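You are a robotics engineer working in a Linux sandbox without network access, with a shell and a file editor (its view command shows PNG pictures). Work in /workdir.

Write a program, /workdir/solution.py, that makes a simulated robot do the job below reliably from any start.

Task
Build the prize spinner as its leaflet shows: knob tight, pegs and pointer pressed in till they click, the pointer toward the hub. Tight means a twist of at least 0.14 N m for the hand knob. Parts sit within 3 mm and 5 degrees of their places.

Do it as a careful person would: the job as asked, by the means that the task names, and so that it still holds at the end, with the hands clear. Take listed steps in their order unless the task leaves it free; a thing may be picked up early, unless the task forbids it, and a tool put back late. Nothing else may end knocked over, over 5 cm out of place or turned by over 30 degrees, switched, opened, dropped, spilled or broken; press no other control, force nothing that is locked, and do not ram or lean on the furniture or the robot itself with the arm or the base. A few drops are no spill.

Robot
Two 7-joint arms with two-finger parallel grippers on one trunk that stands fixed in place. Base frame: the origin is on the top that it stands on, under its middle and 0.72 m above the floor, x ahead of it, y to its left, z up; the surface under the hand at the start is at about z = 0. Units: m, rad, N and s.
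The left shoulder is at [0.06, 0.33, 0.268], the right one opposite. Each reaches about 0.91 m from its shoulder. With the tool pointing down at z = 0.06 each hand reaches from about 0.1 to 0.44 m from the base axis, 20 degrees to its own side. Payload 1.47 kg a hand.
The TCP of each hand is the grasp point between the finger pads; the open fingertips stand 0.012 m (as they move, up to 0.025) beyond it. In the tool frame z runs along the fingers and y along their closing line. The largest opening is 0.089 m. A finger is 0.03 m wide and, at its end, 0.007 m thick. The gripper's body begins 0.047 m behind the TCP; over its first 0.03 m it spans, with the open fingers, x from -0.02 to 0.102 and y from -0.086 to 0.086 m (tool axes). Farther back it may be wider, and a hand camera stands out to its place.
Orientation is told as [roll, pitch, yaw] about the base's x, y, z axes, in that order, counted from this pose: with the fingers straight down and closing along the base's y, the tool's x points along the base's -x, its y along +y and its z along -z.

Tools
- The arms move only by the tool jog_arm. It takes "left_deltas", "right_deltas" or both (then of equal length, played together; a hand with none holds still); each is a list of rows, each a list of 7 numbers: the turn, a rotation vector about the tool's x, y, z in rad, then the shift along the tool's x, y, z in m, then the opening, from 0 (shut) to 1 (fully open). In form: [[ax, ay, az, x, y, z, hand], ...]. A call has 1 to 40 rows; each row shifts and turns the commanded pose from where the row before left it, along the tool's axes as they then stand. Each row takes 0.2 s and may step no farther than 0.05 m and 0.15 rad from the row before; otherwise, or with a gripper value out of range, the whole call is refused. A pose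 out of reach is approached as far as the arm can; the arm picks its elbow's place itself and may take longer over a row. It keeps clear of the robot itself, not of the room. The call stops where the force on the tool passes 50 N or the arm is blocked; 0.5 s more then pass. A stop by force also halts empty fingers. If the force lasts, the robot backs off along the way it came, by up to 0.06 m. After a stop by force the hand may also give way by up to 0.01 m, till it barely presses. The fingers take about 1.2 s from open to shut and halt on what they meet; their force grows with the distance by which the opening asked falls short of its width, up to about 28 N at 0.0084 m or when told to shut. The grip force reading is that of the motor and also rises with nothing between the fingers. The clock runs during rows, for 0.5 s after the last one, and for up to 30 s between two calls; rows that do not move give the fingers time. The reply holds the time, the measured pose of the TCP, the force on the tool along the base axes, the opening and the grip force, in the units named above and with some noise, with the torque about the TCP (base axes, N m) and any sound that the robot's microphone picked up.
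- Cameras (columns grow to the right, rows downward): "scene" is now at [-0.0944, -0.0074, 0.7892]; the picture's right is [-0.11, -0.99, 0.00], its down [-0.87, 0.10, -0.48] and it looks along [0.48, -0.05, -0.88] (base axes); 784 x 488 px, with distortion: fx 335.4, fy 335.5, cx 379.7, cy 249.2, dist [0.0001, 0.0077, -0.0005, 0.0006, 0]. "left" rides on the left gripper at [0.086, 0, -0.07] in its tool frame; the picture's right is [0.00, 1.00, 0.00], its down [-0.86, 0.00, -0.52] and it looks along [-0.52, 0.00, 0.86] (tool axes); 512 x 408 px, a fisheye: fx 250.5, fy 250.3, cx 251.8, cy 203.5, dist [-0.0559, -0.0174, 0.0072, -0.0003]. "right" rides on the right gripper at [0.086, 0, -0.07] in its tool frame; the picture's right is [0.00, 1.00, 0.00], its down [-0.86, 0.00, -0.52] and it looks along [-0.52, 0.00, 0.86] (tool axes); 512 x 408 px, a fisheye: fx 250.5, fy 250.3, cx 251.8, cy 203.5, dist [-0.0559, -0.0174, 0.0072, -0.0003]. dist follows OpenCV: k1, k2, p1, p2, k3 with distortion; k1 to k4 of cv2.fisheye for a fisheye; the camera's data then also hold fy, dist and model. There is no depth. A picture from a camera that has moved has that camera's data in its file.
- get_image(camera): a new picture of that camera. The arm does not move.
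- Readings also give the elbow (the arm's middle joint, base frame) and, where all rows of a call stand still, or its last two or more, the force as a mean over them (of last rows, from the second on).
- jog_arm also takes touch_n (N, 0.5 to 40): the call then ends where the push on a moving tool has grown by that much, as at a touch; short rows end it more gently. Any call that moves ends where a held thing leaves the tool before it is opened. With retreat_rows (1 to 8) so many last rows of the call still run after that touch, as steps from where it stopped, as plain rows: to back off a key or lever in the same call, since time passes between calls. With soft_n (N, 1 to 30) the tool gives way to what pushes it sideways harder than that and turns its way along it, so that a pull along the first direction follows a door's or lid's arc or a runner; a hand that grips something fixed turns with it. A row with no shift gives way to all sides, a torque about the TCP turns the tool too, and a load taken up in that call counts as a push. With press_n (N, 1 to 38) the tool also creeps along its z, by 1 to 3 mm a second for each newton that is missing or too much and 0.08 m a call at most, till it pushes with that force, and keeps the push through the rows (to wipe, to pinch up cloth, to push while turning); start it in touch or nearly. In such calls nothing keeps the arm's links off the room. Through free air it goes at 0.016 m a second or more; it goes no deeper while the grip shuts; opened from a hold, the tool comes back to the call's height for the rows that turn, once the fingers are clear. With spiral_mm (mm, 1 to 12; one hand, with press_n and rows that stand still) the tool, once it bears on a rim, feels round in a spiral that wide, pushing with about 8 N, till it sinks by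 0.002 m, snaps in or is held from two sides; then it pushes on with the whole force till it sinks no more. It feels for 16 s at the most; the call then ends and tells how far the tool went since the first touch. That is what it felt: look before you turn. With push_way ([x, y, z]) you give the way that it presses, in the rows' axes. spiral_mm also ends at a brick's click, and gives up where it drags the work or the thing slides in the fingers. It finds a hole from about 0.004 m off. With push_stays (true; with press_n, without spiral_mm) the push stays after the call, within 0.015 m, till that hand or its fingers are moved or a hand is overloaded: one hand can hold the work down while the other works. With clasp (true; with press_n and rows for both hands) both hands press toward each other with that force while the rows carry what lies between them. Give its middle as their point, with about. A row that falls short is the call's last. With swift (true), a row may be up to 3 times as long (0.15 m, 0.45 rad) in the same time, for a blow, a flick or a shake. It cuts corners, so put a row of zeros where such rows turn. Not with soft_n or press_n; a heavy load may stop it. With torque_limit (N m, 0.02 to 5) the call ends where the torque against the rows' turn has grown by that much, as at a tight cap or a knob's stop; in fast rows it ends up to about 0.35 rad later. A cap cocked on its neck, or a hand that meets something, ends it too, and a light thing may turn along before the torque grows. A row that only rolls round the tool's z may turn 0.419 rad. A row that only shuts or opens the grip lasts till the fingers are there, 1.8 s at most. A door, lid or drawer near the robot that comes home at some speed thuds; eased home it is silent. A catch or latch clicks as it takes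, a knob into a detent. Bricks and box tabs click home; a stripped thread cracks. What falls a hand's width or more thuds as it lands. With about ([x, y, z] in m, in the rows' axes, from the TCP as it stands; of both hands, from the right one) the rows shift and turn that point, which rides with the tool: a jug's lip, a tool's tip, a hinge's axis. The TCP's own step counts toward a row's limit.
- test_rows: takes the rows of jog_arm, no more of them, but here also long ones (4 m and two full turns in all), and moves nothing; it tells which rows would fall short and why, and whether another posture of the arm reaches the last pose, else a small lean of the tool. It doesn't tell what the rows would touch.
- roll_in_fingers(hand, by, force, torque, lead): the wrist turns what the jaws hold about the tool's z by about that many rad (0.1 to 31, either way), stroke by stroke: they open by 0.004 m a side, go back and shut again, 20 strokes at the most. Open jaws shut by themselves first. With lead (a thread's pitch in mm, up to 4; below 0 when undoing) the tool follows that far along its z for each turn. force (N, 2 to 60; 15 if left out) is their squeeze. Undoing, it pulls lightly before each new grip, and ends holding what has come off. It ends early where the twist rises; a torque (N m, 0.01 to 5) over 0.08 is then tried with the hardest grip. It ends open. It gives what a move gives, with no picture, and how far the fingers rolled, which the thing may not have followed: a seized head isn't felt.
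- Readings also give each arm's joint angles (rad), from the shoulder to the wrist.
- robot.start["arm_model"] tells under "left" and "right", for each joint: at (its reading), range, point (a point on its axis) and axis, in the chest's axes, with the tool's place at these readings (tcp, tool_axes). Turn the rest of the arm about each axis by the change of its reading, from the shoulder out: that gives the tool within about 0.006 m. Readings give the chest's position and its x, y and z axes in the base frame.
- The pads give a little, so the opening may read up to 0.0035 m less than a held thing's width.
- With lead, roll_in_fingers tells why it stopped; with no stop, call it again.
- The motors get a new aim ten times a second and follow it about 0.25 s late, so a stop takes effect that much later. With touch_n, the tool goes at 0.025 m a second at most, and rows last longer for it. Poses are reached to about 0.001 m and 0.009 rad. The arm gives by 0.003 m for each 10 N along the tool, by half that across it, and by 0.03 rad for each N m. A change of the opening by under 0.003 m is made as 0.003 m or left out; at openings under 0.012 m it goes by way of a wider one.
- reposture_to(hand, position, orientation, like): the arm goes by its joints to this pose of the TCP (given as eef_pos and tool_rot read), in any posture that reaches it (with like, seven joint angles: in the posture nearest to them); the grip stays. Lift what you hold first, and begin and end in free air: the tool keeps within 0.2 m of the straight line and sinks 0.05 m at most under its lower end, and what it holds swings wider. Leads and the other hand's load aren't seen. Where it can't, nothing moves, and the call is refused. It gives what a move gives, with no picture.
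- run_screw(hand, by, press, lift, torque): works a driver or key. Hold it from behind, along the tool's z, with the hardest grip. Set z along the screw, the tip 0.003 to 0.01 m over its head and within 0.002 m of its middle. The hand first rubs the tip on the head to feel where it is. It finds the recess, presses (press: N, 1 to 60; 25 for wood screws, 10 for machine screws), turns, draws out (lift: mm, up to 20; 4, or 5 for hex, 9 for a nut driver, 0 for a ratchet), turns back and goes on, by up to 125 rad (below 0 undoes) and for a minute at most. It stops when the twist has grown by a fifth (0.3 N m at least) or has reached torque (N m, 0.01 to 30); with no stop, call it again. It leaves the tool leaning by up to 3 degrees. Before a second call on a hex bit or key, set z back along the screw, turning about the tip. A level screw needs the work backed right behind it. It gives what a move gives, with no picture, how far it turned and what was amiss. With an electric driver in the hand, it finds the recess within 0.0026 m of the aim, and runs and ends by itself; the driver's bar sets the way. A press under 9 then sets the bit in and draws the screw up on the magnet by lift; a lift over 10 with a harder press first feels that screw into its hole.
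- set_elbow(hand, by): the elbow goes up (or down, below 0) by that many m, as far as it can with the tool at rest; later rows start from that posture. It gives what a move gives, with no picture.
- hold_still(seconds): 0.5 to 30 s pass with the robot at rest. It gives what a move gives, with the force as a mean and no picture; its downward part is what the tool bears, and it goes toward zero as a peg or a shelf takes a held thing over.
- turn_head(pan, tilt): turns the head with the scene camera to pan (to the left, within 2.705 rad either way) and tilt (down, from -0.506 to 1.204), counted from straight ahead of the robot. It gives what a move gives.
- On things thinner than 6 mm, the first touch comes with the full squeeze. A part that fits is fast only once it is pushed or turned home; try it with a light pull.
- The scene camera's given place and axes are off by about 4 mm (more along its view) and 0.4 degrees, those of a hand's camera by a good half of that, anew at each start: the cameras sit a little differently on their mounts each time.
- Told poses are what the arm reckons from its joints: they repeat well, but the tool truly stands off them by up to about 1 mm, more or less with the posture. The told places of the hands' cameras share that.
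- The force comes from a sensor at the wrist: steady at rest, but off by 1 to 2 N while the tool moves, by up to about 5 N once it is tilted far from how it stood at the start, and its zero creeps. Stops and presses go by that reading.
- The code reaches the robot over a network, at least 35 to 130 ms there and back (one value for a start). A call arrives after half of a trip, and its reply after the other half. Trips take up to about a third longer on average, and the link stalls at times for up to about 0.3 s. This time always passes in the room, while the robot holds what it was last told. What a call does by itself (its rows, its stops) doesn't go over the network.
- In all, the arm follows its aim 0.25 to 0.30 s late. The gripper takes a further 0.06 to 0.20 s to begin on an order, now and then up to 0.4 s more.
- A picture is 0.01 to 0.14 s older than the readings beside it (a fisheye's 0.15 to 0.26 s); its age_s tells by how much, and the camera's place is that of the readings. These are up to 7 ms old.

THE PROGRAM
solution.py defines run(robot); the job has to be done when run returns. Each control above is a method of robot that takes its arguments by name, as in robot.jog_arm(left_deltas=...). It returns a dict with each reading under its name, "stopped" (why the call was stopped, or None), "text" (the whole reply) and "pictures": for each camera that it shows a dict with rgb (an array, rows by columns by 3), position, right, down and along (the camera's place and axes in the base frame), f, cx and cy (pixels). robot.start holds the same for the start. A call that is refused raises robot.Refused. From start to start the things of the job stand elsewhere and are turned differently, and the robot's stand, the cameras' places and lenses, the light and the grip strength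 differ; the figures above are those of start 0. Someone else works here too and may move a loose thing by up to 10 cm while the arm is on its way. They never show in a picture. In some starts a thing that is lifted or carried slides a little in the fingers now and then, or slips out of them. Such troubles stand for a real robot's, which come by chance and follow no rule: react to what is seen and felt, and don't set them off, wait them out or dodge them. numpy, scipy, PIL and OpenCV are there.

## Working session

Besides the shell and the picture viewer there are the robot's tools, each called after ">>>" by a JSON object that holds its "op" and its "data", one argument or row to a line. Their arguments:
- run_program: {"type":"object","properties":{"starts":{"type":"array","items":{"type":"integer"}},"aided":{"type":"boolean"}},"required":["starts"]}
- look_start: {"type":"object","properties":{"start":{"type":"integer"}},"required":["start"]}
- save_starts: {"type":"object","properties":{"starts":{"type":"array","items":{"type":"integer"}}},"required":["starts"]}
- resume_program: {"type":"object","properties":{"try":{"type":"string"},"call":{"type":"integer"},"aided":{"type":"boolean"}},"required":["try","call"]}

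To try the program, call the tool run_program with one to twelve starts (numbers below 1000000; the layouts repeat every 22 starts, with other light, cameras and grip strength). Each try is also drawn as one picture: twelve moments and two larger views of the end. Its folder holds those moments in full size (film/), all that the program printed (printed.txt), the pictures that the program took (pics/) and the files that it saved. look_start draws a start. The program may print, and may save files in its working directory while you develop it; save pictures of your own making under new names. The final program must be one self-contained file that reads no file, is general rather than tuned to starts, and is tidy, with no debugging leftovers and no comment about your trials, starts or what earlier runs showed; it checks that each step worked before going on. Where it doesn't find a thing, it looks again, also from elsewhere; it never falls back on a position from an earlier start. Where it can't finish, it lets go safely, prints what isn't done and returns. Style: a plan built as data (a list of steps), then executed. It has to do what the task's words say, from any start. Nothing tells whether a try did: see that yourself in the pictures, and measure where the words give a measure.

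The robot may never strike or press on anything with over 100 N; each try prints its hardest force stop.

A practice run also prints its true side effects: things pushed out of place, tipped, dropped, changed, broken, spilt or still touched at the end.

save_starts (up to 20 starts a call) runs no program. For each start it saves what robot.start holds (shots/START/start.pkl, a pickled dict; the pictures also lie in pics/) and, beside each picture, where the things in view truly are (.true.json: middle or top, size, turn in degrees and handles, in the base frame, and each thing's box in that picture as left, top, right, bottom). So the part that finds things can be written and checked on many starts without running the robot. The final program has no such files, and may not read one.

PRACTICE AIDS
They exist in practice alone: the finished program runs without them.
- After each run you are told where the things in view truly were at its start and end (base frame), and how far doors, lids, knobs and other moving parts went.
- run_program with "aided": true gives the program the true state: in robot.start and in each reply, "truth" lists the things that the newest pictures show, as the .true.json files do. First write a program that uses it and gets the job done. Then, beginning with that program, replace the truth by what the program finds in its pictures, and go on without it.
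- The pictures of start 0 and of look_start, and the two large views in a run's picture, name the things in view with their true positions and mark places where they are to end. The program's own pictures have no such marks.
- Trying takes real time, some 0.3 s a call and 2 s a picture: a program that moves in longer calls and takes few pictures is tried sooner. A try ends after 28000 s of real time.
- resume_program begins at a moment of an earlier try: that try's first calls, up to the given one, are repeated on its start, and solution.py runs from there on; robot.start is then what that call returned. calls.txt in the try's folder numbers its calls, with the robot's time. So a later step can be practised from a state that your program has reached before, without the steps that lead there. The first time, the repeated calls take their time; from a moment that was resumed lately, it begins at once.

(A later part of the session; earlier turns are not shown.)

```bash
cd /workdir; sed -n 1,470p src/e_work.py
```

```text
# ------------------------------------------------------------------ the work

SEATS = {"collar": 0.0, "bearing": 0.014, "wheel": 0.023, "washer": 0.050, "knob": 0.055}    # over the deck
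AXLE_SHOULDER, AXLE_TIP = 0.0548, 0.062
AXLE = Shape([Prism(circle(3.85, 16), 0, 54.8, 1.5)])
LEAN = 0.2              # lets a hand work close to its shoulder
STATION = -1.5 * SECTOR     # where on the wheel, seen from the axle, the pegs are pressed in
ROCKING = 0.04          # the wheel tips by this angle under a peg that is pressed in
NUDGE = [1 * MM, 1 * MM, 0, 0, 0, 0]
TURNING = [0, 0, 0, 0, 0, 0.05]
SPINNING = [3 * MM, 3 * MM, 0.1 * MM, 0.002, 0.002, 0.1]
PLAY = {WHEEL: [2 * MM, 2 * MM, 0, 0.01, 0.01, 0.03], KNOB: [2 * MM, 0, 0, 0, 0, 0]}    # in the fingers
OTHER_WIDTHS = {TOPPLED[PEG]: [0.03], TOPPLED[POINTER]: [0.016, 0.027, 0.033]}
FLANK = 0.2             # the turn that lays a flank of the pointer's head flat on a pad
HOLE = Shape([], [trace(circle(3.5, 24), 0)])
BESIDE_SOCKET = SOCKET - 0.02 * Y      # where the held pointer's tenon shows against the plain deck
SOCKET_RIM = Shape([], [PLINTH.shape.marks])
TENON = Shape([Prism(rectangle(-5, 5, -5, 5), 0, 12.5, 1.5), Prism(rectangle(-7.8, 7.8, -7.8, 7.8), 12.5, 30, 2)],
              plain=POINTER.shape.solids[:2])
PEG_LENGTH, PEG_DEPTH, TENON_DEPTH = 0.030, 0.008, 0.012
FAR_LIMIT = 0.52        # the hands stay short of this, as the leaflets lean back from here
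CROSS_REACH = 0.2       # how far a hand reaches over to the other's side
PEG_TILT = 0.26         # a tilted peg dips into its hole from farther off
RIM_DEPTH = 3.0 * MM    # how far the rocking wheel's rim sinks under a peg
HOLDING = 0.36          # a peg stays put in the fingers up to this share of their squeeze
RECLINE, BOW = 1.05, 0.55   # how far a hand that rights a toppled part may lean from its camera and toward it
BOARD_MIDDLE = np.array([0.065, 0.05, 0])   # in the plinth's axes
BENCHES = {"left": Pose(np.array([0.035, 0.125, 0])).spun(math.pi / 2),     # free places in the board's axes,
           "right": Pose(np.array([0.06, -0.335, 0])).spun(-math.pi / 2)}   # turned toward their hand's side
TIGHT = 0.18            # N m, with a margin over what is asked


class Workshop:
    """What is known about the kit, and the skills that build it."""

    def __init__(self, robot):
        self.hands = {side: Hand(robot, side) for side in ("left", "right")}
        self.board = None
        self.plinth = None
        self.loose_wheel = None     # its pose while it waits on the board
        self.wheel = None           # its pose, once it is on the axle
        self.stack = []             # the parts on the axle
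        self.pegged = set()         # the holes that hold a peg
        self.proud = None           # the hole whose peg has not clicked yet
        self.pointer = None         # its pose, once it is in the socket
        self.sighted = {}           # where loose parts were last seen
        self.height_error = 0.0     # by how much the wheel seems too high
        self.peg_offsets = []       # how far beside its hole's seen place each peg went in
        self.failed_grasps = 0
        self.slid = np.zeros(3)     # how far the spinner has been slid out of the way

    # ---- looking

    def seat(self, part):
        return self.plinth.shifted(UP * SEATS[part.name])

    def peg_seat(self, hole):
        return self.wheel @ Pose(HOLES[hole] - UP * PEG_DEPTH)

    def built(self):
        """The shapes and poses of what has been fitted so far."""
        return ([(part.shape, self.wheel if part is WHEEL else self.seat(part)) for part in self.stack]
                + [(PEG.shape, self.peg_seat(hole)) for hole in self.pegged])

    def solids(self):
        """The shapes and poses of all that a loose part may lie on or against."""
        waiting = [] if BEARING in self.stack else [(WHEEL.shape, self.loose_wheel)]
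        return [(FURNITURE, self.board), (PLINTH.shape, self.plinth), *waiting, *self.built()]

    def tops(self):
        """The heights of the spinner's faces that a loose part may have come to rest on."""
        return [self.plinth.at[2]] + ([self.wheel.place(WHEEL.eye)[2]] if self.wheel else [])

    def bears(self, point, overhang):
        """Whether there is a floor at point for a loose part that may reach so far over its edge."""
        x, y, _ = self.plinth.inverse().place(point)
        off_plinth = max(-0.09 - x, x - 0.14, abs(y) - 0.09)
        off_wheel = math.hypot(x, y) - 0.095 if self.wheel else math.inf
        if point[2] > DECK + 0.015:
            return off_wheel < overhang
        if point[2] > RACK_TOP + 0.005:
            return off_plinth < overhang and off_wheel > -overhang
        if point[2] < BOARD / 2 and FURNITURE.holds(self.board.inverse().place(point), -5 * MM):
            return False
        return off_plinth > -overhang and point[0] < FAR_LIMIT + overhang

    def rests(self, part):
        return [*part.rests, *self.tops()] if part.small else part.rests

    def loose(self, view, part, middle, reach, rests=None):
        """The poses of the loose parts of this kind within reach of middle."""
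        eye = view.camera.at
        seated = np.reshape([self.peg_seat(hole).place(PEG.middle) - eye for hole in self.pegged], (-1, 3))

        def possible(point):
            in_line = np.linalg.norm(np.cross(seated, unit(point + UP * 0.01 - eye)), axis=1) < 0.7 * PEG.width
            if not part.small:
                return point[0] < FAR_LIMIT
            return self.bears(point, part.fallen * part.height / 3) and not in_line.any()

        blinds = self.solids() if part.fallen else self.built()
        return find(view, part, middle, reach, blinds, rests or self.rests(part), possible)

    def spot(self, view, part, middle, reach, wary):
        """Pairs of a kind and a pose for such loose parts; toppled ones are looked for when wary."""
        standing = self.loose(view, part, middle, reach)
        fallen = []
        if wary and part in TOPPLED:
            taken = [pose.place(part.middle) for pose in standing]
            fallen = [pose for pose in self.loose(view, TOPPLED[part], middle, reach)
                      if all(view.between(pose.place(part.middle), other) > 0.07 for other in taken)]
        found = [(part, pose) for pose in standing] + [(TOPPLED[part], pose) for pose in fallen[:3]]
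        return sorted(found, key=lambda pair: self.in_peg_rack(*pair))

    def in_peg_rack(self, kind, pose):
        return kind is PEG and np.linalg.norm(level(self.board.place(RACK_HOLES) - pose.at), axis=1).min() < 0.008

    def lookout(self, hand, target, twist, height=0.2, lean=None):
        """A pose from which the hand's camera looks down on target."""
        yaw = hand.outward(target) + twist
        at = level(target) + 0.03 * heading(yaw) + UP * height
        at[0] = np.clip(at[0], 0.27, FAR_LIMIT - 0.12)
        cramped = np.linalg.norm(level(at - hand.shoulder)) < 0.24
        return Pose(at, downward(yaw, LEAN * cramped * math.cos(twist) if lean is None else lean))

    def overlook(self, hand):
        """Goes to where the hand's camera sees the whole spinner."""
        hand.travel(self.lookout(hand, self.plinth.at, 0.7, 0.21), None if hand.load else FULL_WIDTH)

    def views(self, hand, around):
        """Yields a view of around, and then views of all the hand's side of the board."""
        for twist in (0.6, 2.4):
            for target in (around, *(np.array([0.33, y * hand.sign, 0.0]) for y in (0.37, 0.2, 0.03))):
                hand.travel(self.lookout(hand, target, twist), FULL_WIDTH)
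                yield hand.look()

    def locate(self, hand, part, around):
        for view in self.views(hand, around):
            for pose in self.loose(view, part, view.camera.at, 0.22):
                return pose
        raise Trouble(f"the {part.name} is nowhere to be seen")

    def places(self, hand, part):
        """Yields where a loose part seems to be: the places noted earlier, then those that new views show."""
        noted, lost = self.sighted.setdefault(part, []), hand.lost_at is not None
        around = hand.lost_at if lost else np.array([0.32, 0.28 * hand.sign, 0.0])
        while noted:
            yield noted.pop(0)
        for number, view in enumerate(self.views(hand, around)):
            # A peg that was lost is sought before another is taken from the rack.
            noted += [pose.at + level(pose.axes @ part.middle)
                      for kind, pose in self.spot(view, part, view.camera.at, 0.22, lost)
                      if hand.sign * pose.at[1] > -CROSS_REACH
                      and not (lost and number < 3 and self.in_peg_rack(kind, pose))]
            while noted:
                yield noted.pop(0)
        hand.lost_at = around

    def calibrate(self, hand, wheel):
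        """Learns how the hand's camera sits, from four views of the wheel."""
        views = []
        for twist, lean in ((0.7, 0.3), (0.7, -0.2), (2.0, 0.0), (1.35, 0.0)):
            hand.travel(self.lookout(hand, wheel.at, twist, max(0.165, wheel.at[2] + 0.12), lean), FULL_WIDTH)
            views.append(hand.look())
        mount, wheel, miss = fit_mount(views, WHEEL.shape, wheel)
        print("  calibrate", hand.side, mount[:3] / MM, np.degrees(mount[3:]), wheel.at / MM, np.degrees(wheel.tilt), miss)  #dbg
        if miss > 0.6 or np.linalg.norm(mount[:3]) > 0.01:
            raise Trouble("the views of the wheel do not agree")
        hand.mount = mount
        return wheel

    def follow(self, hand, view):
        """Updates where the spinner stands from a view; tells by how much it had moved."""
        before, held = self.plinth, hand.shown_load(view)
        if self.wheel:
            blinds = held + [item for item in self.built() if item[0] is not WHEEL.shape]
            sighting = clearest(fit([view], WHEEL.shape, self.wheel.spun(angle), SPINNING, 5, blinds)
                                for angle in (0, -0.04, 0.04))
            if sighting.support < 0.7:
                sighting = settle_wheel(view, self.wheel, SPINNING, blinds)
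            found = [sighting.pose]
            if sighting.support <= 0.6:
                found = find(view, WHEEL, before.at, 0.13, held, [self.wheel.at[2]])
                found = [pose for pose in found if pose.tilt < 0.05]
            if not found:
                raise Trouble("the wheel is not to be seen on the axle")
            self.wheel = Pose(level(found[0].at) + UP * self.wheel.at[2]).spun(found[0].yaw)
            self.plinth = Pose(level(self.wheel.at) + UP * before.at[2], before.axes)
        else:
            sighting = fit([view], PLINTH.shape, before, ON_BOARD, 5, held + self.built())
            found = [sighting.pose] if sighting.support > 0.55 else find(view, PLINTH, before.at, 0.13, held, [DECK])
            if not found:
                raise Trouble("the plinth is not to be seen")
            # A view in which the loose wheel hides the plinth tells only whether that has been moved.
            hidden = BEARING in self.stack and (held or sighting.support < 0.85)
            if not hidden or np.linalg.norm(level(found[0].at - before.at)) > 6 * MM:
                plinth = Pose(found[0].at).spun(found[0].yaw)
                self.plinth = fit([view], AXLE, plinth, [0.5 * MM, 0.5 * MM, 0, 0, 0, 0], 2, held + self.built()).pose
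        print("   follow", found[0].at / MM, "yaw %.2f tilt %.2f sup %.2f" % (np.degrees(found[0].yaw), np.degrees(found[0].tilt), sighting.support), sighting.count)  #dbg
        return np.linalg.norm(level(self.plinth.at - before.at))

    def survey(self, hand):
        """Sees afresh where the spinner stands, which holes hold a peg, and whether the pointer is in its socket."""
        self.overlook(hand)
        view = hand.look()
        self.follow(hand, view)
        if self.wheel:
            held = hand.shown_load(view)
            self.plinth = clearest(fit([view], PLINTH.shape, self.plinth.spun(angle), TURNING, 5, held + self.built())
                                   for angle in np.radians(np.arange(-45, 46, 3))).pose
            blinds = held + [(part.shape, self.seat(part)) for part in self.stack if part is not WHEEL]
            for hole in range(len(HOLES)):
                empty = fit([view], HOLE, Pose(self.wheel.place(HOLES[hole])), NUDGE, 2, blinds).support
                taken = fit([view], PEG.shape, self.peg_seat(hole), NUDGE, 2, blinds).support
                print("   survey", hole, hole in self.pegged, "%.2f %.2f" % (empty, taken))  #dbg
                if empty > 0.8 and taken < 0.5:
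                    self.pegged.discard(hole)
                elif taken > 0.8 and empty < 0.8 and hole not in self.pegged:
                    self.pegged.add(hole)
                    self.proud = hole
            self.proud = self.proud if self.proud in self.pegged else None
            print("   plinth yaw %.2f" % np.degrees(self.plinth.yaw))  #dbg
        if self.pointer:
            seat = self.plinth @ Pose(SOCKET - UP * TENON_DEPTH)
            blinds = [(PLINTH.shape, self.plinth), *self.built()]
            sighting = fit([view], POINTER.shape, seat, np.add(NUDGE, TURNING), 3, blinds)
            print("  pointer", (sighting.pose.at - self.pointer.at) / MM, sighting.support, sighting.count)  #dbg
            self.pointer, hand.lost_at = (sighting.pose, None) if sighting.support > 0.5 else (None, seat.at)

    def check_hold(self, hand, view, lifted=True):
        """Updates how the held part sits in the fingers."""
        part, hold = hand.load.part, hand.load.hold
        before = view.tool @ hold.shifted(Y * (np.median(hand.middles or [0.0]) - hold.at[1]))
        spread = np.array(PLAY.get(part, [2 * MM, 0, 0, 0, 0.02, 0]))
        sighting = clearest(fit([view], part.shape, before, spread, reach) for reach in (3, 8))
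        # A part that has slid down in the fingers shows as if it had come toward the camera.
        toward_camera = (sighting.pose.place(part.eye) - before.place(part.eye)) @ view.tool.axes[:, 0]
        if lifted and (toward_camera > (1.3 if part is PEG else 0.7) * MM or sighting.support < 0.5):
            print("   slid?", toward_camera / MM, sighting.support)  #dbg
            spread[[0, 2]] = 0.3 * MM, 5 * MM
            slid = clearest(fit([view], part.shape, before.shifted(UP * -drop * MM), spread, 5) for drop in (2, 5, 8))
            sighting = slid if slid.support > sighting.support - 0.1 else sighting
        change = before.inverse() @ sighting.pose  #dbg
        print("   hold", part.name, (sighting.pose.at - before.at) @ view.tool.axes / MM, np.degrees(turn_vector(change.axes)), "sup %.2f" % sighting.support, sighting.count, "tw %.2f" % (toward_camera / MM))  #dbg
        if sighting.support > 0.4:
            hand.load.hold = view.tool.inverse() @ sighting.pose
        elif lifted:
            raise Trouble(f"the {part.name} does not sit right in the fingers")

    # ---- picking up and putting back

    def grasps(self, hand, part, pose):
        """The tool's poses and openings for taking the part at pose, the handiest first."""
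        cramped = np.linalg.norm(level(pose.at - hand.shoulder)) < 0.23
        twists = (0.6, 2.7, 0.95, 3.05, 2.35, 3.4) if cramped else (0.6, 1.65, 2.7, 0.95, 2.0, 3.05, 1.3, 2.35, 3.4)
        leans = [math.copysign(LEAN, math.cos(twist)) if cramped else LEAN * (part is PEG) for twist in twists]
        attitudes = [(hand.outward(pose.at) + twist, lean) for twist, lean in zip(twists, leans)]
        if part is POINTER:
            attitudes = [(pose.yaw + math.pi + FLANK, 0.0), (pose.yaw + math.pi - FLANK, 0.0)]
        elif part is WASHER and abs(pose.at[2] - RAILS) < 3 * MM:
            attitudes.insert(0, (self.plinth.yaw + math.pi, 0.0))
        for aside, margin in ((0, 0.026), (0, 0.01), (0.007, 0.01), (-0.007, 0.01)):
            for yaw, lean in attitudes:
                axes = downward(yaw, lean)
                dip = FINGER_WIDTH / 2 * abs(math.sin(lean))
                height = max(part.grip_height, min(part.grip_height, MM) + dip) + 5 * MM
                at = UP * height - axes[:, 2] * (FINGERTIP - 5 * MM) + aside * heading(yaw)
                yield Pose(pose.at, swing(UP, pose.axes[:, 2])) @ Pose(at, axes), part.width + margin

    def toppled_grasps(self, hand, part, pose):
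        """The tool's poses and openings that bring the fingertips to a toppled part's waist, the handiest first."""
        bench, plumb = self.bench(hand), abs(pose.axes[2, 2]) > 0.9
        way = bench.yaw if plumb else bearing(pose.axes[:, 2])
        waist, across = pose.place(UP * part.grip_height), heading(way + math.pi / 2)
        reach = (pose.place(part.shape.rims) - waist) @ across
        waist, span = waist + across * (reach.min() + reach.max()) / 2, np.ptp(reach)
        laid_out = np.linalg.norm(level(waist - bench.at)) < 0.03 and abs(wrap(way - bench.yaw)) < 0.35
        if laid_out and pose.tilt > RECLINE / 2 and not part.flat:
            yield Pose(waist, downward(way, RECLINE)) @ Pose(np.array([FINGER_WIDTH / 2, 0, -FINGERTIP])), span + 0.016
        choices = [(waist, way + angle, aside, span + (0.01 if aside else 0.016))
                   for angle in np.radians(np.arange(180, -180, -30 if plumb else -180))
                   for aside in (0, 0.009, -0.009)]
        if part is TOPPLED[PEG] and not plumb:
            choices += [(pose.place(UP * PEG_LENGTH / 2), way + quarter, aside, PEG_LENGTH + 0.012)
                        for quarter in (math.pi / 2, -math.pi / 2) for aside in (0, 0.011, -0.011)]
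        for point, yaw, aside, opening in choices:
            if abs(wrap(yaw - hand.outward(point))) > 0.5:
                yield Pose(point + UP * FINGERTIP + aside * heading(yaw), downward(yaw)), opening

    def choose_grasp(self, hand, part, pose, obstacles):
        """The handiest grasp that the hand comes down to freely, if any; after a failed grasp, the next one."""
        def is_free(tool, opening, things):
            points = tool.place(hand_points(opening))
            return (points @ [1, 0, -0.25]).max() < FAR_LIMIT and not any(
                shape.hides(place.inverse().place(points), place.inverse().place(pose.at + UP * 10), 2 * MM).any()
                for shape, place in things)

        grasps = (self.toppled_grasps if part.fallen else self.grasps)(hand, part, pose)
        free = [grasp for grasp in grasps if is_free(*grasp, obstacles)]
        free = [grasp for grasp in free if is_free(*grasp, [(FURNITURE, self.board.shifted(UP * -3 * MM))])] or free
        print("   grasp: %d free" % len(free), self.failed_grasps)  #dbg
        return free[self.failed_grasps % len(free)] if free else None

    def neighbours(self, view, part, pose):
        """The shapes and poses of the loose things around a part.

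        What shows in the part's very place is the part itself, unless it is much taller.
        """
        middle, own = pose.place(part.middle), 0.01 + part.fallen * part.height / 3
        return [(other.shape, there) for other in (PEG, POINTER, KNOB, COLLAR, BEARING)
                for there in self.loose(view, other, middle, 0.07)
                if np.linalg.norm(level(there.at - middle)) > own or other.height > part.height + 0.03]

    def hover(self, hand, part, pose, neighbours):
        """Goes over the part with a grasp that is free, and gives that; else it tries to make room."""
        choice = self.choose_grasp(hand, part, pose, [(PLINTH.shape, self.plinth), *self.built(), *neighbours])
        if choice:
            grasp, opening = choice
            jut = pose.place(part.shape.rims)[:, 2].max() - pose.place(UP * part.grip_height)[2]
            return grasp if hand.alight(grasp.shifted(UP * (jut + 0.02)), opening) else None
        beside = self.wheel and self.plinth.inverse().place(pose.at)[1] < -0.09
        if beside and not self.slid.any() and self.choose_grasp(hand, part, pose, neighbours):
            self.slide_spinner(hand, 0.06 * self.plinth.axes[:, 1])
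        return None

    def measure(self, far, near, part, pose):
        """The pose of a part as two views show it, given its pose in the far one; None if they disagree."""
        if part is WHEEL:
            sighting = fit([far, near], part.shape, pose, FREE if pose.tilt > 0.03 else ON_BOARD, 5)
            print("   wheel", sighting.pose.at / MM, np.degrees(sighting.pose.tilt), sighting.support)  #dbg
            return sighting.pose if sighting.support > 0.75 else None
        second = self.loose(near, part, pose.at + level(pose.axes @ part.middle), 0.02)
        if part.fallen:
            return measure_toppled([far, near], part, [pose, (second or [pose])[0]], self.solids())
        if second:
            foot = crossing([far, near], [pose.place(part.eye), second[0].place(part.eye)]) - part.eye
            print("   foot", foot / MM)  #dbg
            rests = self.rests(part)
            misses = abs(np.array(rests) + self.height_error - foot[2])
            misses[0] -= 2 * MM
            second = self.loose(near, part, foot, 0.008, [rests[misses.argmin()]]) if misses.min() < 6 * MM else []
        return Pose(second[0].at).spun(second[0].yaw) if second else None

    def approach(self, hand, part, place):
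        """Measures a sighted part from two sides and stops over it; gives its kind, pose and grasp if it is there."""
        hand.travel(self.lookout(hand, place, 1.5, 0.18), part.width + 0.026)
        far = hand.look()
        for kind in [part, TOPPLED[part]] if part in TOPPLED else [part]:
            for pose in self.loose(far, kind, place, 0.025)[:1 + kind.fallen]:
                neighbours = self.neighbours(far, kind, pose)
                pose = self.hover(hand, kind, pose, neighbours) and self.measure(far, hand.look(), kind, pose)
                grasp = pose and self.hover(hand, kind, pose, neighbours)
                if grasp:
                    on_board = not kind.fallen and pose.at[2] < self.tops()[0] - MM
                    return kind, pose.shifted(UP * self.height_error * on_board), grasp
        return None

    def reach_down(self, hand, part, grasp):
        """Goes down to the grasp, and around a toppled part as much deeper as it can; tells whether it got there."""
        if not part.fallen:
            return hand.feel_to(grasp, 6) or hand.tool.at[2] < grasp.at[2] + 1.5 * MM
        if not hand.feel_to(grasp.shifted(UP * -9 * MM), 3):
            hand.ease(1 * MM)
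        return hand.tool.at[2] < grasp.at[2]

    def take(self, hand, part, pose, grasp):
        """Grips the part and lifts it; tells whether the hand has it."""
        opening = hand.opening
        if self.reach_down(hand, part, grasp):
            hand.tare()
            hand.grip(0.0)
            print("  gripped", hand.width, (hand.tool.at - grasp.at) / MM)  #dbg
            if any(-4 * MM < hand.width - width < 2.5 * MM for width in (part.width, *OTHER_WIDTHS.get(part, ()))):
                view = hand.look()
                pose = pose.spun(wrap(tool_yaw(view.tool) - pose.yaw) * (part.round and not part.fallen))
                hold = view.tool.inverse() @ pose
                hand.load, hand.lost_at = Load(part, hold.shifted(-Y * hold.place(part.middle)[1]), pose), None
                print("   centred by", hold.at[1] / MM)  #dbg
                if not part.fallen and part not in (PEG, POINTER):
                    self.check_hold(hand, view, lifted=False)
                # What seems to lie about, or to stand on the wheel, may be something fixed.
                if part.small and (part.fallen or pose.at[2] > self.tops()[0] + 0.01) and hand.tug(5 * MM):
                    hand.release()
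                    self.survey(hand)
        if not hand.load:
            hand.grip(opening)
        hand.rise()
        return bool(hand.load)

    def fetch(self, hand, part):
        """Takes up a loose part as it stands or lies."""
        for place in self.places(hand, part):
            try:
                found = self.approach(hand, part, place)
                if found and self.take(hand, *found):
                    return
            finally:
                self.failed_grasps = 0 if hand.load else self.failed_grasps + 1
        raise Trouble(f"no {part.name} could be found and picked up")

    def bench(self, hand):
        return self.board @ BENCHES[hand.side]

    def lay_out(self, hand):
        """Sets a toppled part on the bench: upright if the wrist can right it, else so that a next grasp can."""
        part, hold, bench = hand.load.part, hand.load.hold, self.bench(hand)
        lean = np.clip(math.atan2(hold.axes[0, 2], -hold.axes[2, 2]), -BOW, RECLINE)
        home = part.resting(bench.at, downward(bench.yaw + math.pi * (lean < 0), lean) @ hold.axes)
        reclined = hand.tool.tilt < math.pi - RECLINE / 2
        if home.tilt > (1.1 if part.flat else 0.05) and not reclined:
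            axes = turn(UP * (bench.yaw - bearing(hand.carried.axes[:, 2]))) @ hand.carried.axes
            within_reach = 0.6 < hand.twist(hand.holding_at(Pose(bench.at, axes))) < 5.6
            home = part.resting(bench.at, axes if within_reach else turn(UP * math.pi) @ axes)
        print("   lay out: lean %.2f tilt %.2f" % (lean, home.tilt), reclined)  #dbg
        hand.load.home = home
        self.put_back(hand)

    def pick(self, hand, part):
        """Takes up a loose part, unless the hand holds it already.  One that has toppled is stood up first."""
        for _ in range(7):
            if not hand.load:
                self.fetch(hand, part)
            if hand.load.part is part:
                return
            self.lay_out(hand)
            hand.lost_at = self.bench(hand).at
            self.sighted[part] = [hand.lost_at]
        raise Trouble(f"the {part.name} does not stay upright")

    def put_back(self, hand):
        """Sets down what the hand holds at its home, and clears the hand away."""
        if hand.load:
            part, home = hand.load.part, hand.load.home
            hand.travel(hand.holding_at(home.shifted(UP * 0.02)))
            if is_racked(part, home.shifted(UP * -self.height_error)):
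                hand.tap_in(home.shifted(UP * (RACK_TOP - RACK)), 3 * MM)
            depth = (6 if part.fallen else 2) * MM
            hand.feel_to(hand.aim.shifted(UP * (home.at[2] - hand.carried.at[2] - depth)), 2.5)
            print("   put back", (hand.carried.at - home.at) / MM, hand.stopped)  #dbg
            hand.release(0.006)
        hand.rise()

    def slide_spinner(self, hand, by):
        """Slides the whole spinner over the board, holding it by the wheel's hub."""
        self.survey(hand)
        hub = Pose(self.wheel.at + UP * (WHEEL.grip_height + 2 * MM + FINGERTIP), downward(self.plinth.yaw + 2.4))
        hand.travel(hub.shifted(UP * 0.04), WHEEL.width + 0.02)
        if not hand.feel_to(hub, 5):
            raise Trouble("the fingers met the knob")
        hand.grip(0.0)
        hand.feel_to(hub.shifted(by), 25)
        print("  slide", hand.stopped, (hand.tool.at - hub.at) / MM, hand.force, hand.width)  #dbg
        hand.ease()
        hand.grip(WHEEL.width + 0.02)
        moved = level(hand.tool.at - hub.at)
        self.wheel, self.plinth, self.slid = self.wheel.shifted(moved), self.plinth.shifted(moved), self.slid + moved
        self.survey(hand)

    def park(self, hand):
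        hand.travel(self.lookout(hand, np.array([0.3, 0.28 * hand.sign, 0.0]), 0.7, 0.22))

    def withdraw(self, hand):
        """Lowers what the hand still holds onto whatever is below it, lets go and clears the hand away."""
        if hand.load:
            hand.feel_to(hand.aim.shifted(UP * -hand.carried.at[2]), 2.5)
            hand.release(0.006)
        self.park(hand)
```

```bash
cd /workdir; sed -n 470,900p src/e_work.py; cat src/f_plan.py
```

```text
    # ---- the steps

    def prepare_left(self, hand):
        self.loose_wheel = self.calibrate(hand, self.locate(hand, WHEEL, np.array([0.35, 0.25, 0.0])))
        self.sighted[WHEEL] = [self.loose_wheel.at]

    def find_plinth(self, hand):
        self.plinth = self.locate(hand, PLINTH, np.array([0.31, -0.04, 0.0]))
        self.board = Pose(level(self.plinth.place(BOARD_MIDDLE)) + UP * BOARD).spun(self.plinth.yaw)

    def prepare_right(self, hand):
        self.park(self.hands["left"])
        wheel = self.calibrate(hand, self.wheel)
        self.wheel = Pose(wheel.at).spun(wheel.yaw)
        self.plinth = Pose(wheel.at - UP * SEATS["wheel"], self.plinth.axes)
        self.height_error = self.plinth.at[2] - DECK

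    def over_axle(self, hand, height):
        """The held part's pose on the axle's line, at that height over the deck."""
        upright = Pose(self.plinth.at + UP * height)
        if hand.load.part is WHEEL:
            pose = upright.spun(self.plinth.yaw)
            if 0.6 < hand.twist(hand.holding_at(pose)) < 3.5:
                return pose
        return upright.spun(hand.outward(upright.at) + 1.35 - tool_yaw(hand.holding_at(upright)))

    def line_up(self, hand):
        """Brings the held part just over the axle's tip."""
        aside = (Y * 0.13 + UP * 0.04) * (hand.load.part is WHEEL)      # lets the camera see past the wheel
        for _ in range(3):
            hand.travel(hand.holding_at(self.over_axle(hand, AXLE_TIP + 0.015)).shifted(aside))
            view = hand.look()
            self.check_hold(hand, view)
            if self.follow(hand, view) < 5 * MM:
                break
        hand.travel(hand.holding_at(self.over_axle(hand, AXLE_TIP + 0.015)))
        hand.move(hand.holding_at(self.over_axle(hand, AXLE_TIP + 2 * MM)), 0.01)

    def stack_up(self, hand, part, put_on):
        """Brings a part to the axle and puts it on.  One that slips out over the axle is sought there first."""
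        self.pick(hand, part)
        load = hand.load
        try:
            self.line_up(hand)
            put_on(hand, part)
        finally:
            pose = hand.tool @ load.hold
            if not hand.load and np.linalg.norm(level(pose.at - self.plinth.at)) < 8 * MM:
                self.stack.append(part)
                if part is WHEEL:
                    self.wheel = self.seat(WHEEL).spun(pose.yaw - self.plinth.yaw)

    def unstack(self, hand, part):
        """Notes that a part is not on the axle after all."""
        self.stack.remove(part)
        hand.lost_at = self.plinth.at
        if part is WHEEL:
            self.wheel = None
        raise Trouble(f"the {part.name} is not in its place")

    def slide_down(self, hand, part):
        """Guides the held part down the axle to its seat, and lets go."""
        if not (hand.feel_to(hand.holding_at(self.over_axle(hand, AXLE_SHOULDER + 2 * MM)), 4)
                and hand.tap_in(self.over_axle(hand, AXLE_SHOULDER), 3 * MM)):
            hand.move(hand.tool.shifted(UP * 0.012))
            raise Trouble(f"the {part.name} did not slide onto the axle")
        seat = self.seat(part).at[2] + 1.5 * MM
        for _ in range(4):
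            hand.feel_to(hand.aim.shifted(UP * (seat - hand.carried.at[2])), 4)
            print("  lowered to", (hand.carried.at - self.plinth.at) / MM, hand.force)  #dbg
            if hand.carried.at[2] < seat + 2.5 * MM:
                break
        hand.ease()
        hand.release()

    def thread(self, hand, part):
        """Puts a ring or the wheel on the axle."""
        if part not in self.stack:
            self.stack_up(hand, part, self.slide_down)
        self.check_seated(hand, part)

    def looks_seated(self, hand, part):
        """Whether a new view shows the part on its seat; clearly so, if it got there by slipping."""
        view = hand.look()
        try:
            self.follow(hand, view)
        except Trouble:
            return False
        if part is WHEEL:
            sighting = fit([view], part.shape, self.wheel, FREE)
        else:
            blinds = [(PLINTH.shape, self.plinth)]
            sighting = fit([view], part.shape, self.seat(part), [0.2 * MM, 0.2 * MM, 3 * MM, 0, 0, 0], 3, blinds)
        print("  seated", part.name, (sighting.pose.at - self.seat(part).at) / MM, sighting.support)  #dbg
        clear = sighting.support > (0.35 if hand.lost_at is None else 0.48)
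        return clear and sighting.pose.at[2] < self.seat(part).at[2] + 3 * MM

    def check_seated(self, hand, part):
        """Makes sure that the part is on its seat, looking at it aslant from up to three sides."""
        for twist in (1.35, 0.6, 2.3):
            over = level(self.plinth.at) + UP * (CLEAR_HEIGHT + FINGERTIP)
            hand.rise()
            hand.travel(Pose(over, downward(hand.outward(over) + twist)))
            if self.looks_seated(hand, part):
                hand.lost_at = None
                return
        self.unstack(hand, part)

    def start_thread(self, hand, part):
        """Turns the held knob onto the thread until it holds against a light pull, and lets go."""
        hand.tare()
        if hand.feel_to(hand.aim.shifted(UP * -0.008), 2.5):
            raise Trouble(f"the {part.name} missed the axle")
        print("  knob touch", (hand.carried.at - self.plinth.at) / MM, hand.force)  #dbg
        hand.jog([hand.aim.spun(-0.1 * n) for n in range(1, 8)], press_n=4)
        print("  knob start", (hand.carried.at - self.plinth.at) / MM, hand.force, hand.torque)  #dbg
        if not hand.tug(4 * MM):
            self.put_back(hand)
            raise Trouble(f"the {part.name} has not caught the thread")
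        hand.release(0.008)

    def screw_on(self, hand, part):
        """Starts the knob on the thread and turns it tight."""
        if part not in self.stack:
            self.stack_up(hand, part, self.start_thread)
        on_axle = level(self.plinth.at)
        for _ in range(6):
            height = min(hand.tool.at[2], self.seat(part).at[2] + 0.006 + part.grip_height + FINGERTIP)
            hand.travel(Pose(on_axle + UP * height, downward(hand.outward(on_axle) + 0.8)), part.width + 0.008)
            if hand.lost_at is not None:
                hand.grip(0.0)
                if abs(hand.width - part.width) > 4 * MM:
                    self.unstack(hand, part)
            hand.roll(by=25, force=15, torque=0.2, lead=1.0)
            print("  rolled", (hand.tool.at - self.plinth.at) / MM, hand.stopped, hand.force, hand.twist(hand.tool))  #dbg
            if hand.stopped:
                break
        hand.grip(0.0)
        idle = hand.torque[2]
        for _ in range(8):
            hand.jog([hand.aim.spun(-0.01)])
            twist = hand.torque[2] - idle
            print("  twist", twist, np.degrees(tool_yaw(hand.tool)), idle)  #dbg
            if twist > TIGHT:
                break
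        hand.ease()
        hand.grip(part.width + 0.012)
        if twist <= TIGHT:
            raise Trouble("the knob is not tight yet")
        self.check_seated(hand, part)

    def hole_bearing(self, hole):
        """How far the hole lies anticlockwise from the station."""
        return wrap(self.wheel.yaw + bearing(HOLES[hole]) - self.plinth.yaw - STATION)

    def empty_holes(self):
        return [hole for hole in range(len(HOLES)) if hole not in self.pegged]

    def station_hole(self):
        return min(self.empty_holes(), key=lambda hole: abs(self.hole_bearing(hole)))

    def over_hole(self, hand, point, tilt=ROCKING):
        """The tool's pose that holds the peg's end at point, its top tilted outward, with the camera outside."""
        outward = bearing(point - self.wheel.at)
        upright = Pose(point).spun(outward + math.pi - tool_yaw(hand.holding_at(Pose(point))))
        return hand.holding_at(Pose(point, turn(tilt * np.cross(UP, heading(outward))) @ upright.axes))

    def aim_peg(self, hand):
        """Holds the peg over the next hole and sees both in one picture; gives the hole and its mouth."""
        for _ in range(3):
            if abs(self.hole_bearing(self.station_hole())) > 0.6 * SECTOR:
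                self.put_back(hand)
                raise Trouble("the wheel has spun on")
            mouth = self.wheel.place(HOLES[self.station_hole()])
            hand.travel(self.over_hole(hand, mouth + UP * 0.023))
            view = hand.look()
            self.check_hold(hand, view)
            self.follow(hand, view)
            hole = self.station_hole()
            rim = fit([view], HOLE, Pose(self.wheel.place(HOLES[hole])), NUDGE, 3, hand.shown_load(view))
            print("   rim", (rim.pose.at - self.wheel.place(HOLES[hole])) @ view.tool.axes / MM, "sup %.2f" % rim.support, rim.count)  #dbg
            if rim.support > 0.7 and rim.count >= 14 and np.linalg.norm(rim.pose.at - mouth) < 0.012:
                return hole, rim.pose.at
        raise Trouble("the next hole is not to be seen")

    def enter_hole(self, hand, mouth, misses):
        """Slides the tilted peg across the hole, rights it and pushes lightly; tells whether it sank in."""
        outward = unit(level(mouth - self.wheel.at))
        along = np.cross(UP, outward)
        side, radial, _ = sunflower(misses)
        target = mouth + along * (side + sum(self.peg_offsets) / (len(self.peg_offsets) + 0.5)) + outward * radial / 2

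        def pose(tilt, out, height):
            return self.over_hole(hand, target + (outward * out + UP * height) * MM, tilt)

        hand.move(pose(PEG_TILT, -1.5, 3), 0.01)
        hand.tare()
        hand.jog([pose(PEG_TILT, -1.5, height) for height in (1.5, 0, -1.2)])
        offset = (hand.carried.at - mouth) @ along
        hand.jog([pose(PEG_TILT, out, -2) for out in (-1.5, -0.9, -0.3, 0.3, 0.9, 0.9)]
                 + [pose(*row) for row in np.linspace([PEG_TILT, 0.9, -2], [ROCKING, 0.2, -3.6], 6)[1:]])
        print("  try %d aim %.2f at %.2f out %.2f F %.1f" % (misses, (target - mouth) @ along / MM, offset / MM, (hand.carried.at - mouth) @ outward / MM, hand.pressure))  #dbg
        depths, forces = [mouth[2] - hand.carried.at[2]], [hand.pressure]
        firm, softness = max(2.5, forces[0]), 0.0
        steps = hand.push(hand.load.hold.at, target + outward * 0.2 * MM, 1 * MM)
        while firm < 5 and forces[-1] < min(firm + 4.5, 8) and depths[-1] < RIM_DEPTH + PEG_DEPTH:
            depths.append(mouth[2] - next(steps))
            forces.append(max(hand.pressure, forces[-1]))
            if forces[-1] > firm + 2:
                softness = (depths[-1] - np.interp(firm, forces, depths)) / (forces[-1] - firm)
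                if softness < 0.08 * MM:
                    break
        print("   slope %.2f" % (softness / MM))  #dbg
        if softness > 0.18 * MM or hand.clicked:
            self.peg_offsets.append(offset)
            return True
        slid = np.interp(firm, forces, depths) - RIM_DEPTH - 0.08 * MM * (firm - 2.5)
        if abs(slid) > 0.8 * MM:
            print("   slid", slid / MM)  #dbg
            hand.load.hold = hand.load.hold.nudged(np.r_[UP * 0.7 * slid, 0, 0, 0])
        return firm >= 5 and hand.tug(depths[-1] + 4 * MM)

    def wedge_peg(self, hand, mouth, wrings):
        """Pushes the peg on as hard as the fingers can hold it."""
        line = mouth - 0.5 * MM * unit(level(mouth - self.wheel.at))
        for height in hand.push(hand.load.hold.at, line, 1.4 * MM):
            if hand.pressure > HOLDING * hand.squeeze and not hand.clicked:
                hand.wring()
                wrings -= 1
            if hand.clicked or not wrings or height < mouth[2] - RIM_DEPTH - PEG_DEPTH - MM:
                return

    def set_peg(self, hand):
        """Leaves the held peg standing fast in the next hole, between the loosened fingers."""
        for misses in range(16):
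            if hand.load.hold.at[2] < FINGERTIP + PEG.grip_height - 4 * MM:
                self.put_back(hand)
                self.pick(hand, PEG)
            hole, mouth = self.aim_peg(hand)
            if self.enter_hole(hand, mouth, misses):
                self.wedge_peg(hand, mouth, 3)
                if hand.clicked:
                    break
                if hand.tug(0.011):
                    self.wedge_peg(hand, mouth, 1)
                    break
            else:
                hand.ease(0.01)
        else:
            raise Trouble("the peg does not find its hole")
        self.pegged.add(hole)
        self.proud = None if hand.clicked else hole
        felt, seen = (bearing(point - self.wheel.at) for point in (hand.carried.at, self.peg_seat(hole).at))
        self.wheel = self.wheel.spun(wrap(felt - seen))
        hand.ease(2.5 * MM)
        hand.release(1.5 * MM)

    def press_home(self, hand, part, seat, proud):
        """Presses with the shut fingers on the top of a part that stands proud of its seat, until it clicks."""
        top = seat.at + UP * (part.height + proud)
        over = Pose(top + UP * (FINGERTIP + 8 * MM), downward(tool_yaw(hand.tool)))
        hand.grip(hand.width + 0.01)
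        hand.move(hand.aim.shifted(UP * max(0.0, over.at[2] + 4 * MM - hand.aim.at[2])), 0.01)
        hand.travel(over, 0.0)
        hand.grip(0.0)
        hand.move(over.shifted(UP * -7 * MM))
        hand.tare()
        for height in hand.push(UP * FINGERTIP, top, 1.6 * MM):
            if hand.clicked or hand.pressure > 28 or hand.drag > 7 or height < top[2] - 0.014:
                break
        home = hand.clicked or (hand.pressure > 28 and hand.drag < 7 and height < top[2] - proud + 1 * MM)
        hand.ease(0.012)
        if not home:
            raise Trouble(f"the {part.name} did not click")

    def fit_peg(self, hand, part, number):
        """Presses a peg into the next hole until it clicks."""
        while len(self.pegged) < number or self.proud is not None:
            if self.proud is None:
                if not hand.load and hand.lost_at is None:
                    self.turn_wheel(hand)
                self.pick(hand, PEG)
                self.set_peg(hand)
            else:
                self.press_home(hand, part, self.peg_seat(self.proud), 6 * MM)
                self.proud = None

    def check_pegs(self, hand):
        """Makes sure that every hole holds a peg."""
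        self.survey(hand)
        self.fit_peg(hand, PEG, len(HOLES))
        self.turn_wheel(hand)

    def turn_wheel(self, hand):
        """Turns the wheel by its pegs until an empty hole is at the station, or else until it stands as at first."""
        for _ in range(10):
            if self.empty_holes():
                angle = min((SECTOR / 2 - self.hole_bearing(hole)) % (2 * math.pi) - SECTOR / 2
                            for hole in self.empty_holes())
            else:
                angle = wrap(self.plinth.yaw - self.wheel.yaw)
            if abs(angle) < (SECTOR / 2 if self.empty_holes() else 0.05):
                return
            angle = np.clip(angle, -SECTOR, 1.25 * SECTOR)
            hole = min(self.pegged, key=lambda hole: abs(self.hole_bearing(hole) + angle / 2 - SECTOR / 2))
            self.straddle(hand, hole)
            self.crank(hand, angle)
            self.follow(hand, hand.look())
        raise Trouble("the wheel does not stay where it is turned")

    def straddle(self, hand, hole):
        """Takes a seated peg loosely between the fingers."""
        def around_peg():
            seat = self.peg_seat(hole).at
            axes = downward(bearing(seat - self.wheel.at) + math.pi)
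            return Pose(seat + UP * (PEG.grip_height + 2 * MM + FINGERTIP), axes)

        astray = hand.tool.place(UP * FINGERTIP) - around_peg().place(UP * FINGERTIP)
        if np.linalg.norm(level(astray)) > 6 * MM or astray[2] > 4 * MM:
            for _ in range(3):
                over = around_peg().shifted(UP * 0.024)
                hand.travel(over, PEG.width + 0.02)
                self.follow(hand, hand.look())
                if np.linalg.norm(level(around_peg().at - over.at)) < 3 * MM:
                    break
            if not hand.feel_to(around_peg(), 4):
                raise Trouble("the fingers met the peg")
            hand.grip(PEG.width + 1.5 * MM)

    def crank(self, hand, angle):
        """Turns the wheel by the peg that stands loosely between the fingers."""
        axle = Pose(self.wheel.at)
        arm = axle.inverse() @ hand.aim
        count = max(1, math.ceil(abs(angle) / 0.07))
        shares = 0.5 - 0.5 * np.cos(np.linspace(0, math.pi, count + 1)[1:])
        hand.jog([axle.spun(angle * share) @ arm for share in shares])
        self.wheel = self.wheel.spun(angle)
        hand.grip(PEG.width + 0.014)
        hand.rise()

    def gauge_pointer(self, hand):
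        """Learns how far the held pointer reaches down, by a touch on the deck beside its socket."""
        over = Pose(BESIDE_SOCKET + UP * 0.075)
        hand.travel(hand.holding_at(self.plinth @ over))
        self.follow(hand, hand.look())
        hand.travel(hand.holding_at(self.plinth @ over))
        hand.move(hand.aim.shifted(UP * -0.06), 0.02)
        if hand.feel_to(hand.aim.shifted(UP * -0.025), 2.5):
            raise Trouble("the pointer did not meet the deck")
        print("  gauge", (hand.carried.at[2] - self.plinth.at[2]) / MM)  #dbg
        hand.load.hold = hand.tool.inverse() @ hand.carried.shifted(UP * (self.plinth.at[2] - hand.carried.at[2]))
        hand.ease(0.012)

    def check_pointer_hold(self, hand, view):
        """Updates where the held pointer's tenon is.  The pointer counts as tipped only if it clearly looks so."""
        def find_tenon(pitches, spread, reaches):
            guesses = [head.spun(angle).nudged(np.r_[0, 0, 0, Y * pitch]) @ Pose(-POINTER.eye)
                       for angle in (0, -FLANK, FLANK) for pitch in pitches]
            whole = clearest(fit([view], POINTER.shape, guess, spread, reach) for guess in guesses for reach in reaches)
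            return fit([view], TENON, whole.pose, NUDGE, 3)

        head = view.tool @ hand.load.hold @ Pose(POINTER.eye)
        upright = find_tenon([0], [1 * MM, 1 * MM, 0, 0.005, 0, 0.05], [3])
        tipped = find_tenon([0, -0.08, 0.08], [3 * MM, 1 * MM, 0, 0.01, 0.04, 0.05], [3, 8])
        tenon = tipped if tipped.support > upright.support + 0.1 else upright
        change = (view.tool @ hand.load.hold).inverse() @ tenon.pose  #dbg
        print("   hold pointer", change.at / MM, np.degrees(turn_vector(change.axes)), "sup %.2f %.2f" % (upright.support, tipped.support))  #dbg
        if tenon.support < 0.4:
            raise Trouble("the pointer does not sit right in the fingers")
        hand.load.hold = view.tool.inverse() @ tenon.pose

    def set_pointer(self, hand):
        """Leaves the held pointer standing in its socket."""
        self.gauge_pointer(hand)
        hand.move(hand.holding_at(self.plinth @ Pose(BESIDE_SOCKET + UP * 0.025)), 0.02)
        view = hand.look()
        self.check_pointer_hold(hand, view)
        blinds = self.built() + hand.shown_load(view)
        plinth = fit([view], PLINTH.shape, self.plinth, np.add(NUDGE, TURNING), 8, blinds).pose
        socket = fit([view], SOCKET_RIM, plinth, NUDGE, 3, blinds)
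        print("  socket", socket.pose.at / MM, np.degrees(socket.pose.yaw), socket.support, socket.count)  #dbg
        if socket.support < 0.6:
            raise Trouble("the socket is not to be seen")
        mouth = socket.pose @ Pose(SOCKET)
        hand.move(hand.holding_at(mouth.shifted(UP * 0.015)), 0.01)
        if not hand.feel_to(hand.holding_at(mouth.shifted(UP * 3 * MM)), 4) or not hand.tap_in(mouth, 3 * MM):
            raise Trouble("the pointer missed its socket")
        for height in hand.push(hand.load.hold.at, hand.carried.at, 1.6 * MM):
            if hand.pressure > 5 or height < mouth.at[2] - TENON_DEPTH - 5 * MM:
                break
        if height > mouth.at[2] - TENON_DEPTH / 2:
            hand.ease(0.012)
            raise Trouble("the pointer sticks in its socket")
        self.pointer = mouth.shifted(UP * -TENON_DEPTH)
        hand.ease()
        hand.release(2 * MM)

    def fit_pointer(self, hand, part):
        """Presses the pointer into its socket, its tip toward the hub."""
        if not self.pointer:
            self.pick(hand, part)
            self.set_pointer(hand)
        self.press_home(hand, part, self.pointer, 2 * MM)

    def slide_back(self, hand):
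        """Brings the spinner back to its place if it was slid out of the way."""
        if np.linalg.norm(self.slid) > 0.01:
            self.slide_spinner(hand, -self.slid)

    def inspect(self, hand):
        """Looks the finished spinner over."""
        self.survey(hand)
        if self.empty_holes() or not self.pointer:
            raise Trouble("a peg or the pointer is not to be seen in its place")

    def recover(self, hand):
        """Frees the hand after a trouble and looks at the spinner again."""
        if not hand.load and hand.opening < 0.06:
            hand.grip(hand.width + 0.008)
        self.sighted.clear()
        hand.rise()
        if self.plinth and hand.mount.any():
            self.survey(hand)


# ------------------------------------------------------------------ the plan

@dataclass
class Step:
    name: str
    side: str
    skill: object
    details: tuple = ()
    attempts: int = 8


PLAN = [
    Step("set up the left camera", "left", Workshop.prepare_left),
    Step("find the plinth", "left", Workshop.find_plinth),
    Step("put the collar on the axle", "left", Workshop.thread, (COLLAR,)),
    Step("put the bearing on the axle", "left", Workshop.thread, (BEARING,)),
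    Step("put the wheel on the axle", "left", Workshop.thread, (WHEEL,)),
    Step("set up the right camera", "right", Workshop.prepare_right),
    Step("put the washer on the axle", "right", Workshop.thread, (WASHER,)),
    Step("screw the knob tight", "right", Workshop.screw_on, (KNOB,)),
    *[step for number in range(1, len(HOLES) + 1) for step in (
        Step(f"press in peg {number}", "right", Workshop.fit_peg, (PEG, number)),
        Step(f"turn the wheel on after peg {number}", "right", Workshop.turn_wheel))],
    Step("check the pegs", "right", Workshop.check_pegs),
    Step("press in the pointer", "right", Workshop.fit_pointer, (POINTER,)),
    Step("have the spinner back in its place", "right", Workshop.slide_back),
    Step("look the spinner over", "right", Workshop.inspect),
    Step("clear the hand away", "right", Workshop.park),
]


def attempt(name, skill, shop, hand, *details):
    """Runs a skill; tells whether it worked."""
    try:
        skill(shop, hand, *details)
    except (Trouble, hand.robot.Refused) as trouble:
        print(f"{name}: {trouble}")
        return False
    return True


def carry_out(step, shop):
    hand = shop.hands[step.side]
    for number in range(step.attempts):
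        if attempt(step.name, step.skill, shop, hand, *step.details):
            return True
        if number % 3 == 2:
            attempt("put back for a new grip", Workshop.put_back, shop, hand)
        attempt("look again", Workshop.recover, shop, hand)
    attempt("put back", Workshop.put_back, shop, hand)
    attempt("let go", Workshop.withdraw, shop, hand)
    return False


def run(robot):
    robot = Spy(robot)  #dbg
    shop = Workshop(robot)
    first = load_state(shop)  #dbg
    for number, step in enumerate(PLAN):
        if number < first: continue  #dbg
        dump_state(shop, number, robot)  #dbg
        if number >= STOP: return  #dbg
        print("== %s (call %d, look %d, t %.0f)" % (step.name, robot.calls, robot.n, robot.last["t"]))  #dbg
        if not carry_out(step, shop):
            print("Not done: " + "; ".join(left.name for left in PLAN[number:]))
            return
    print("The spinner is built.")
```

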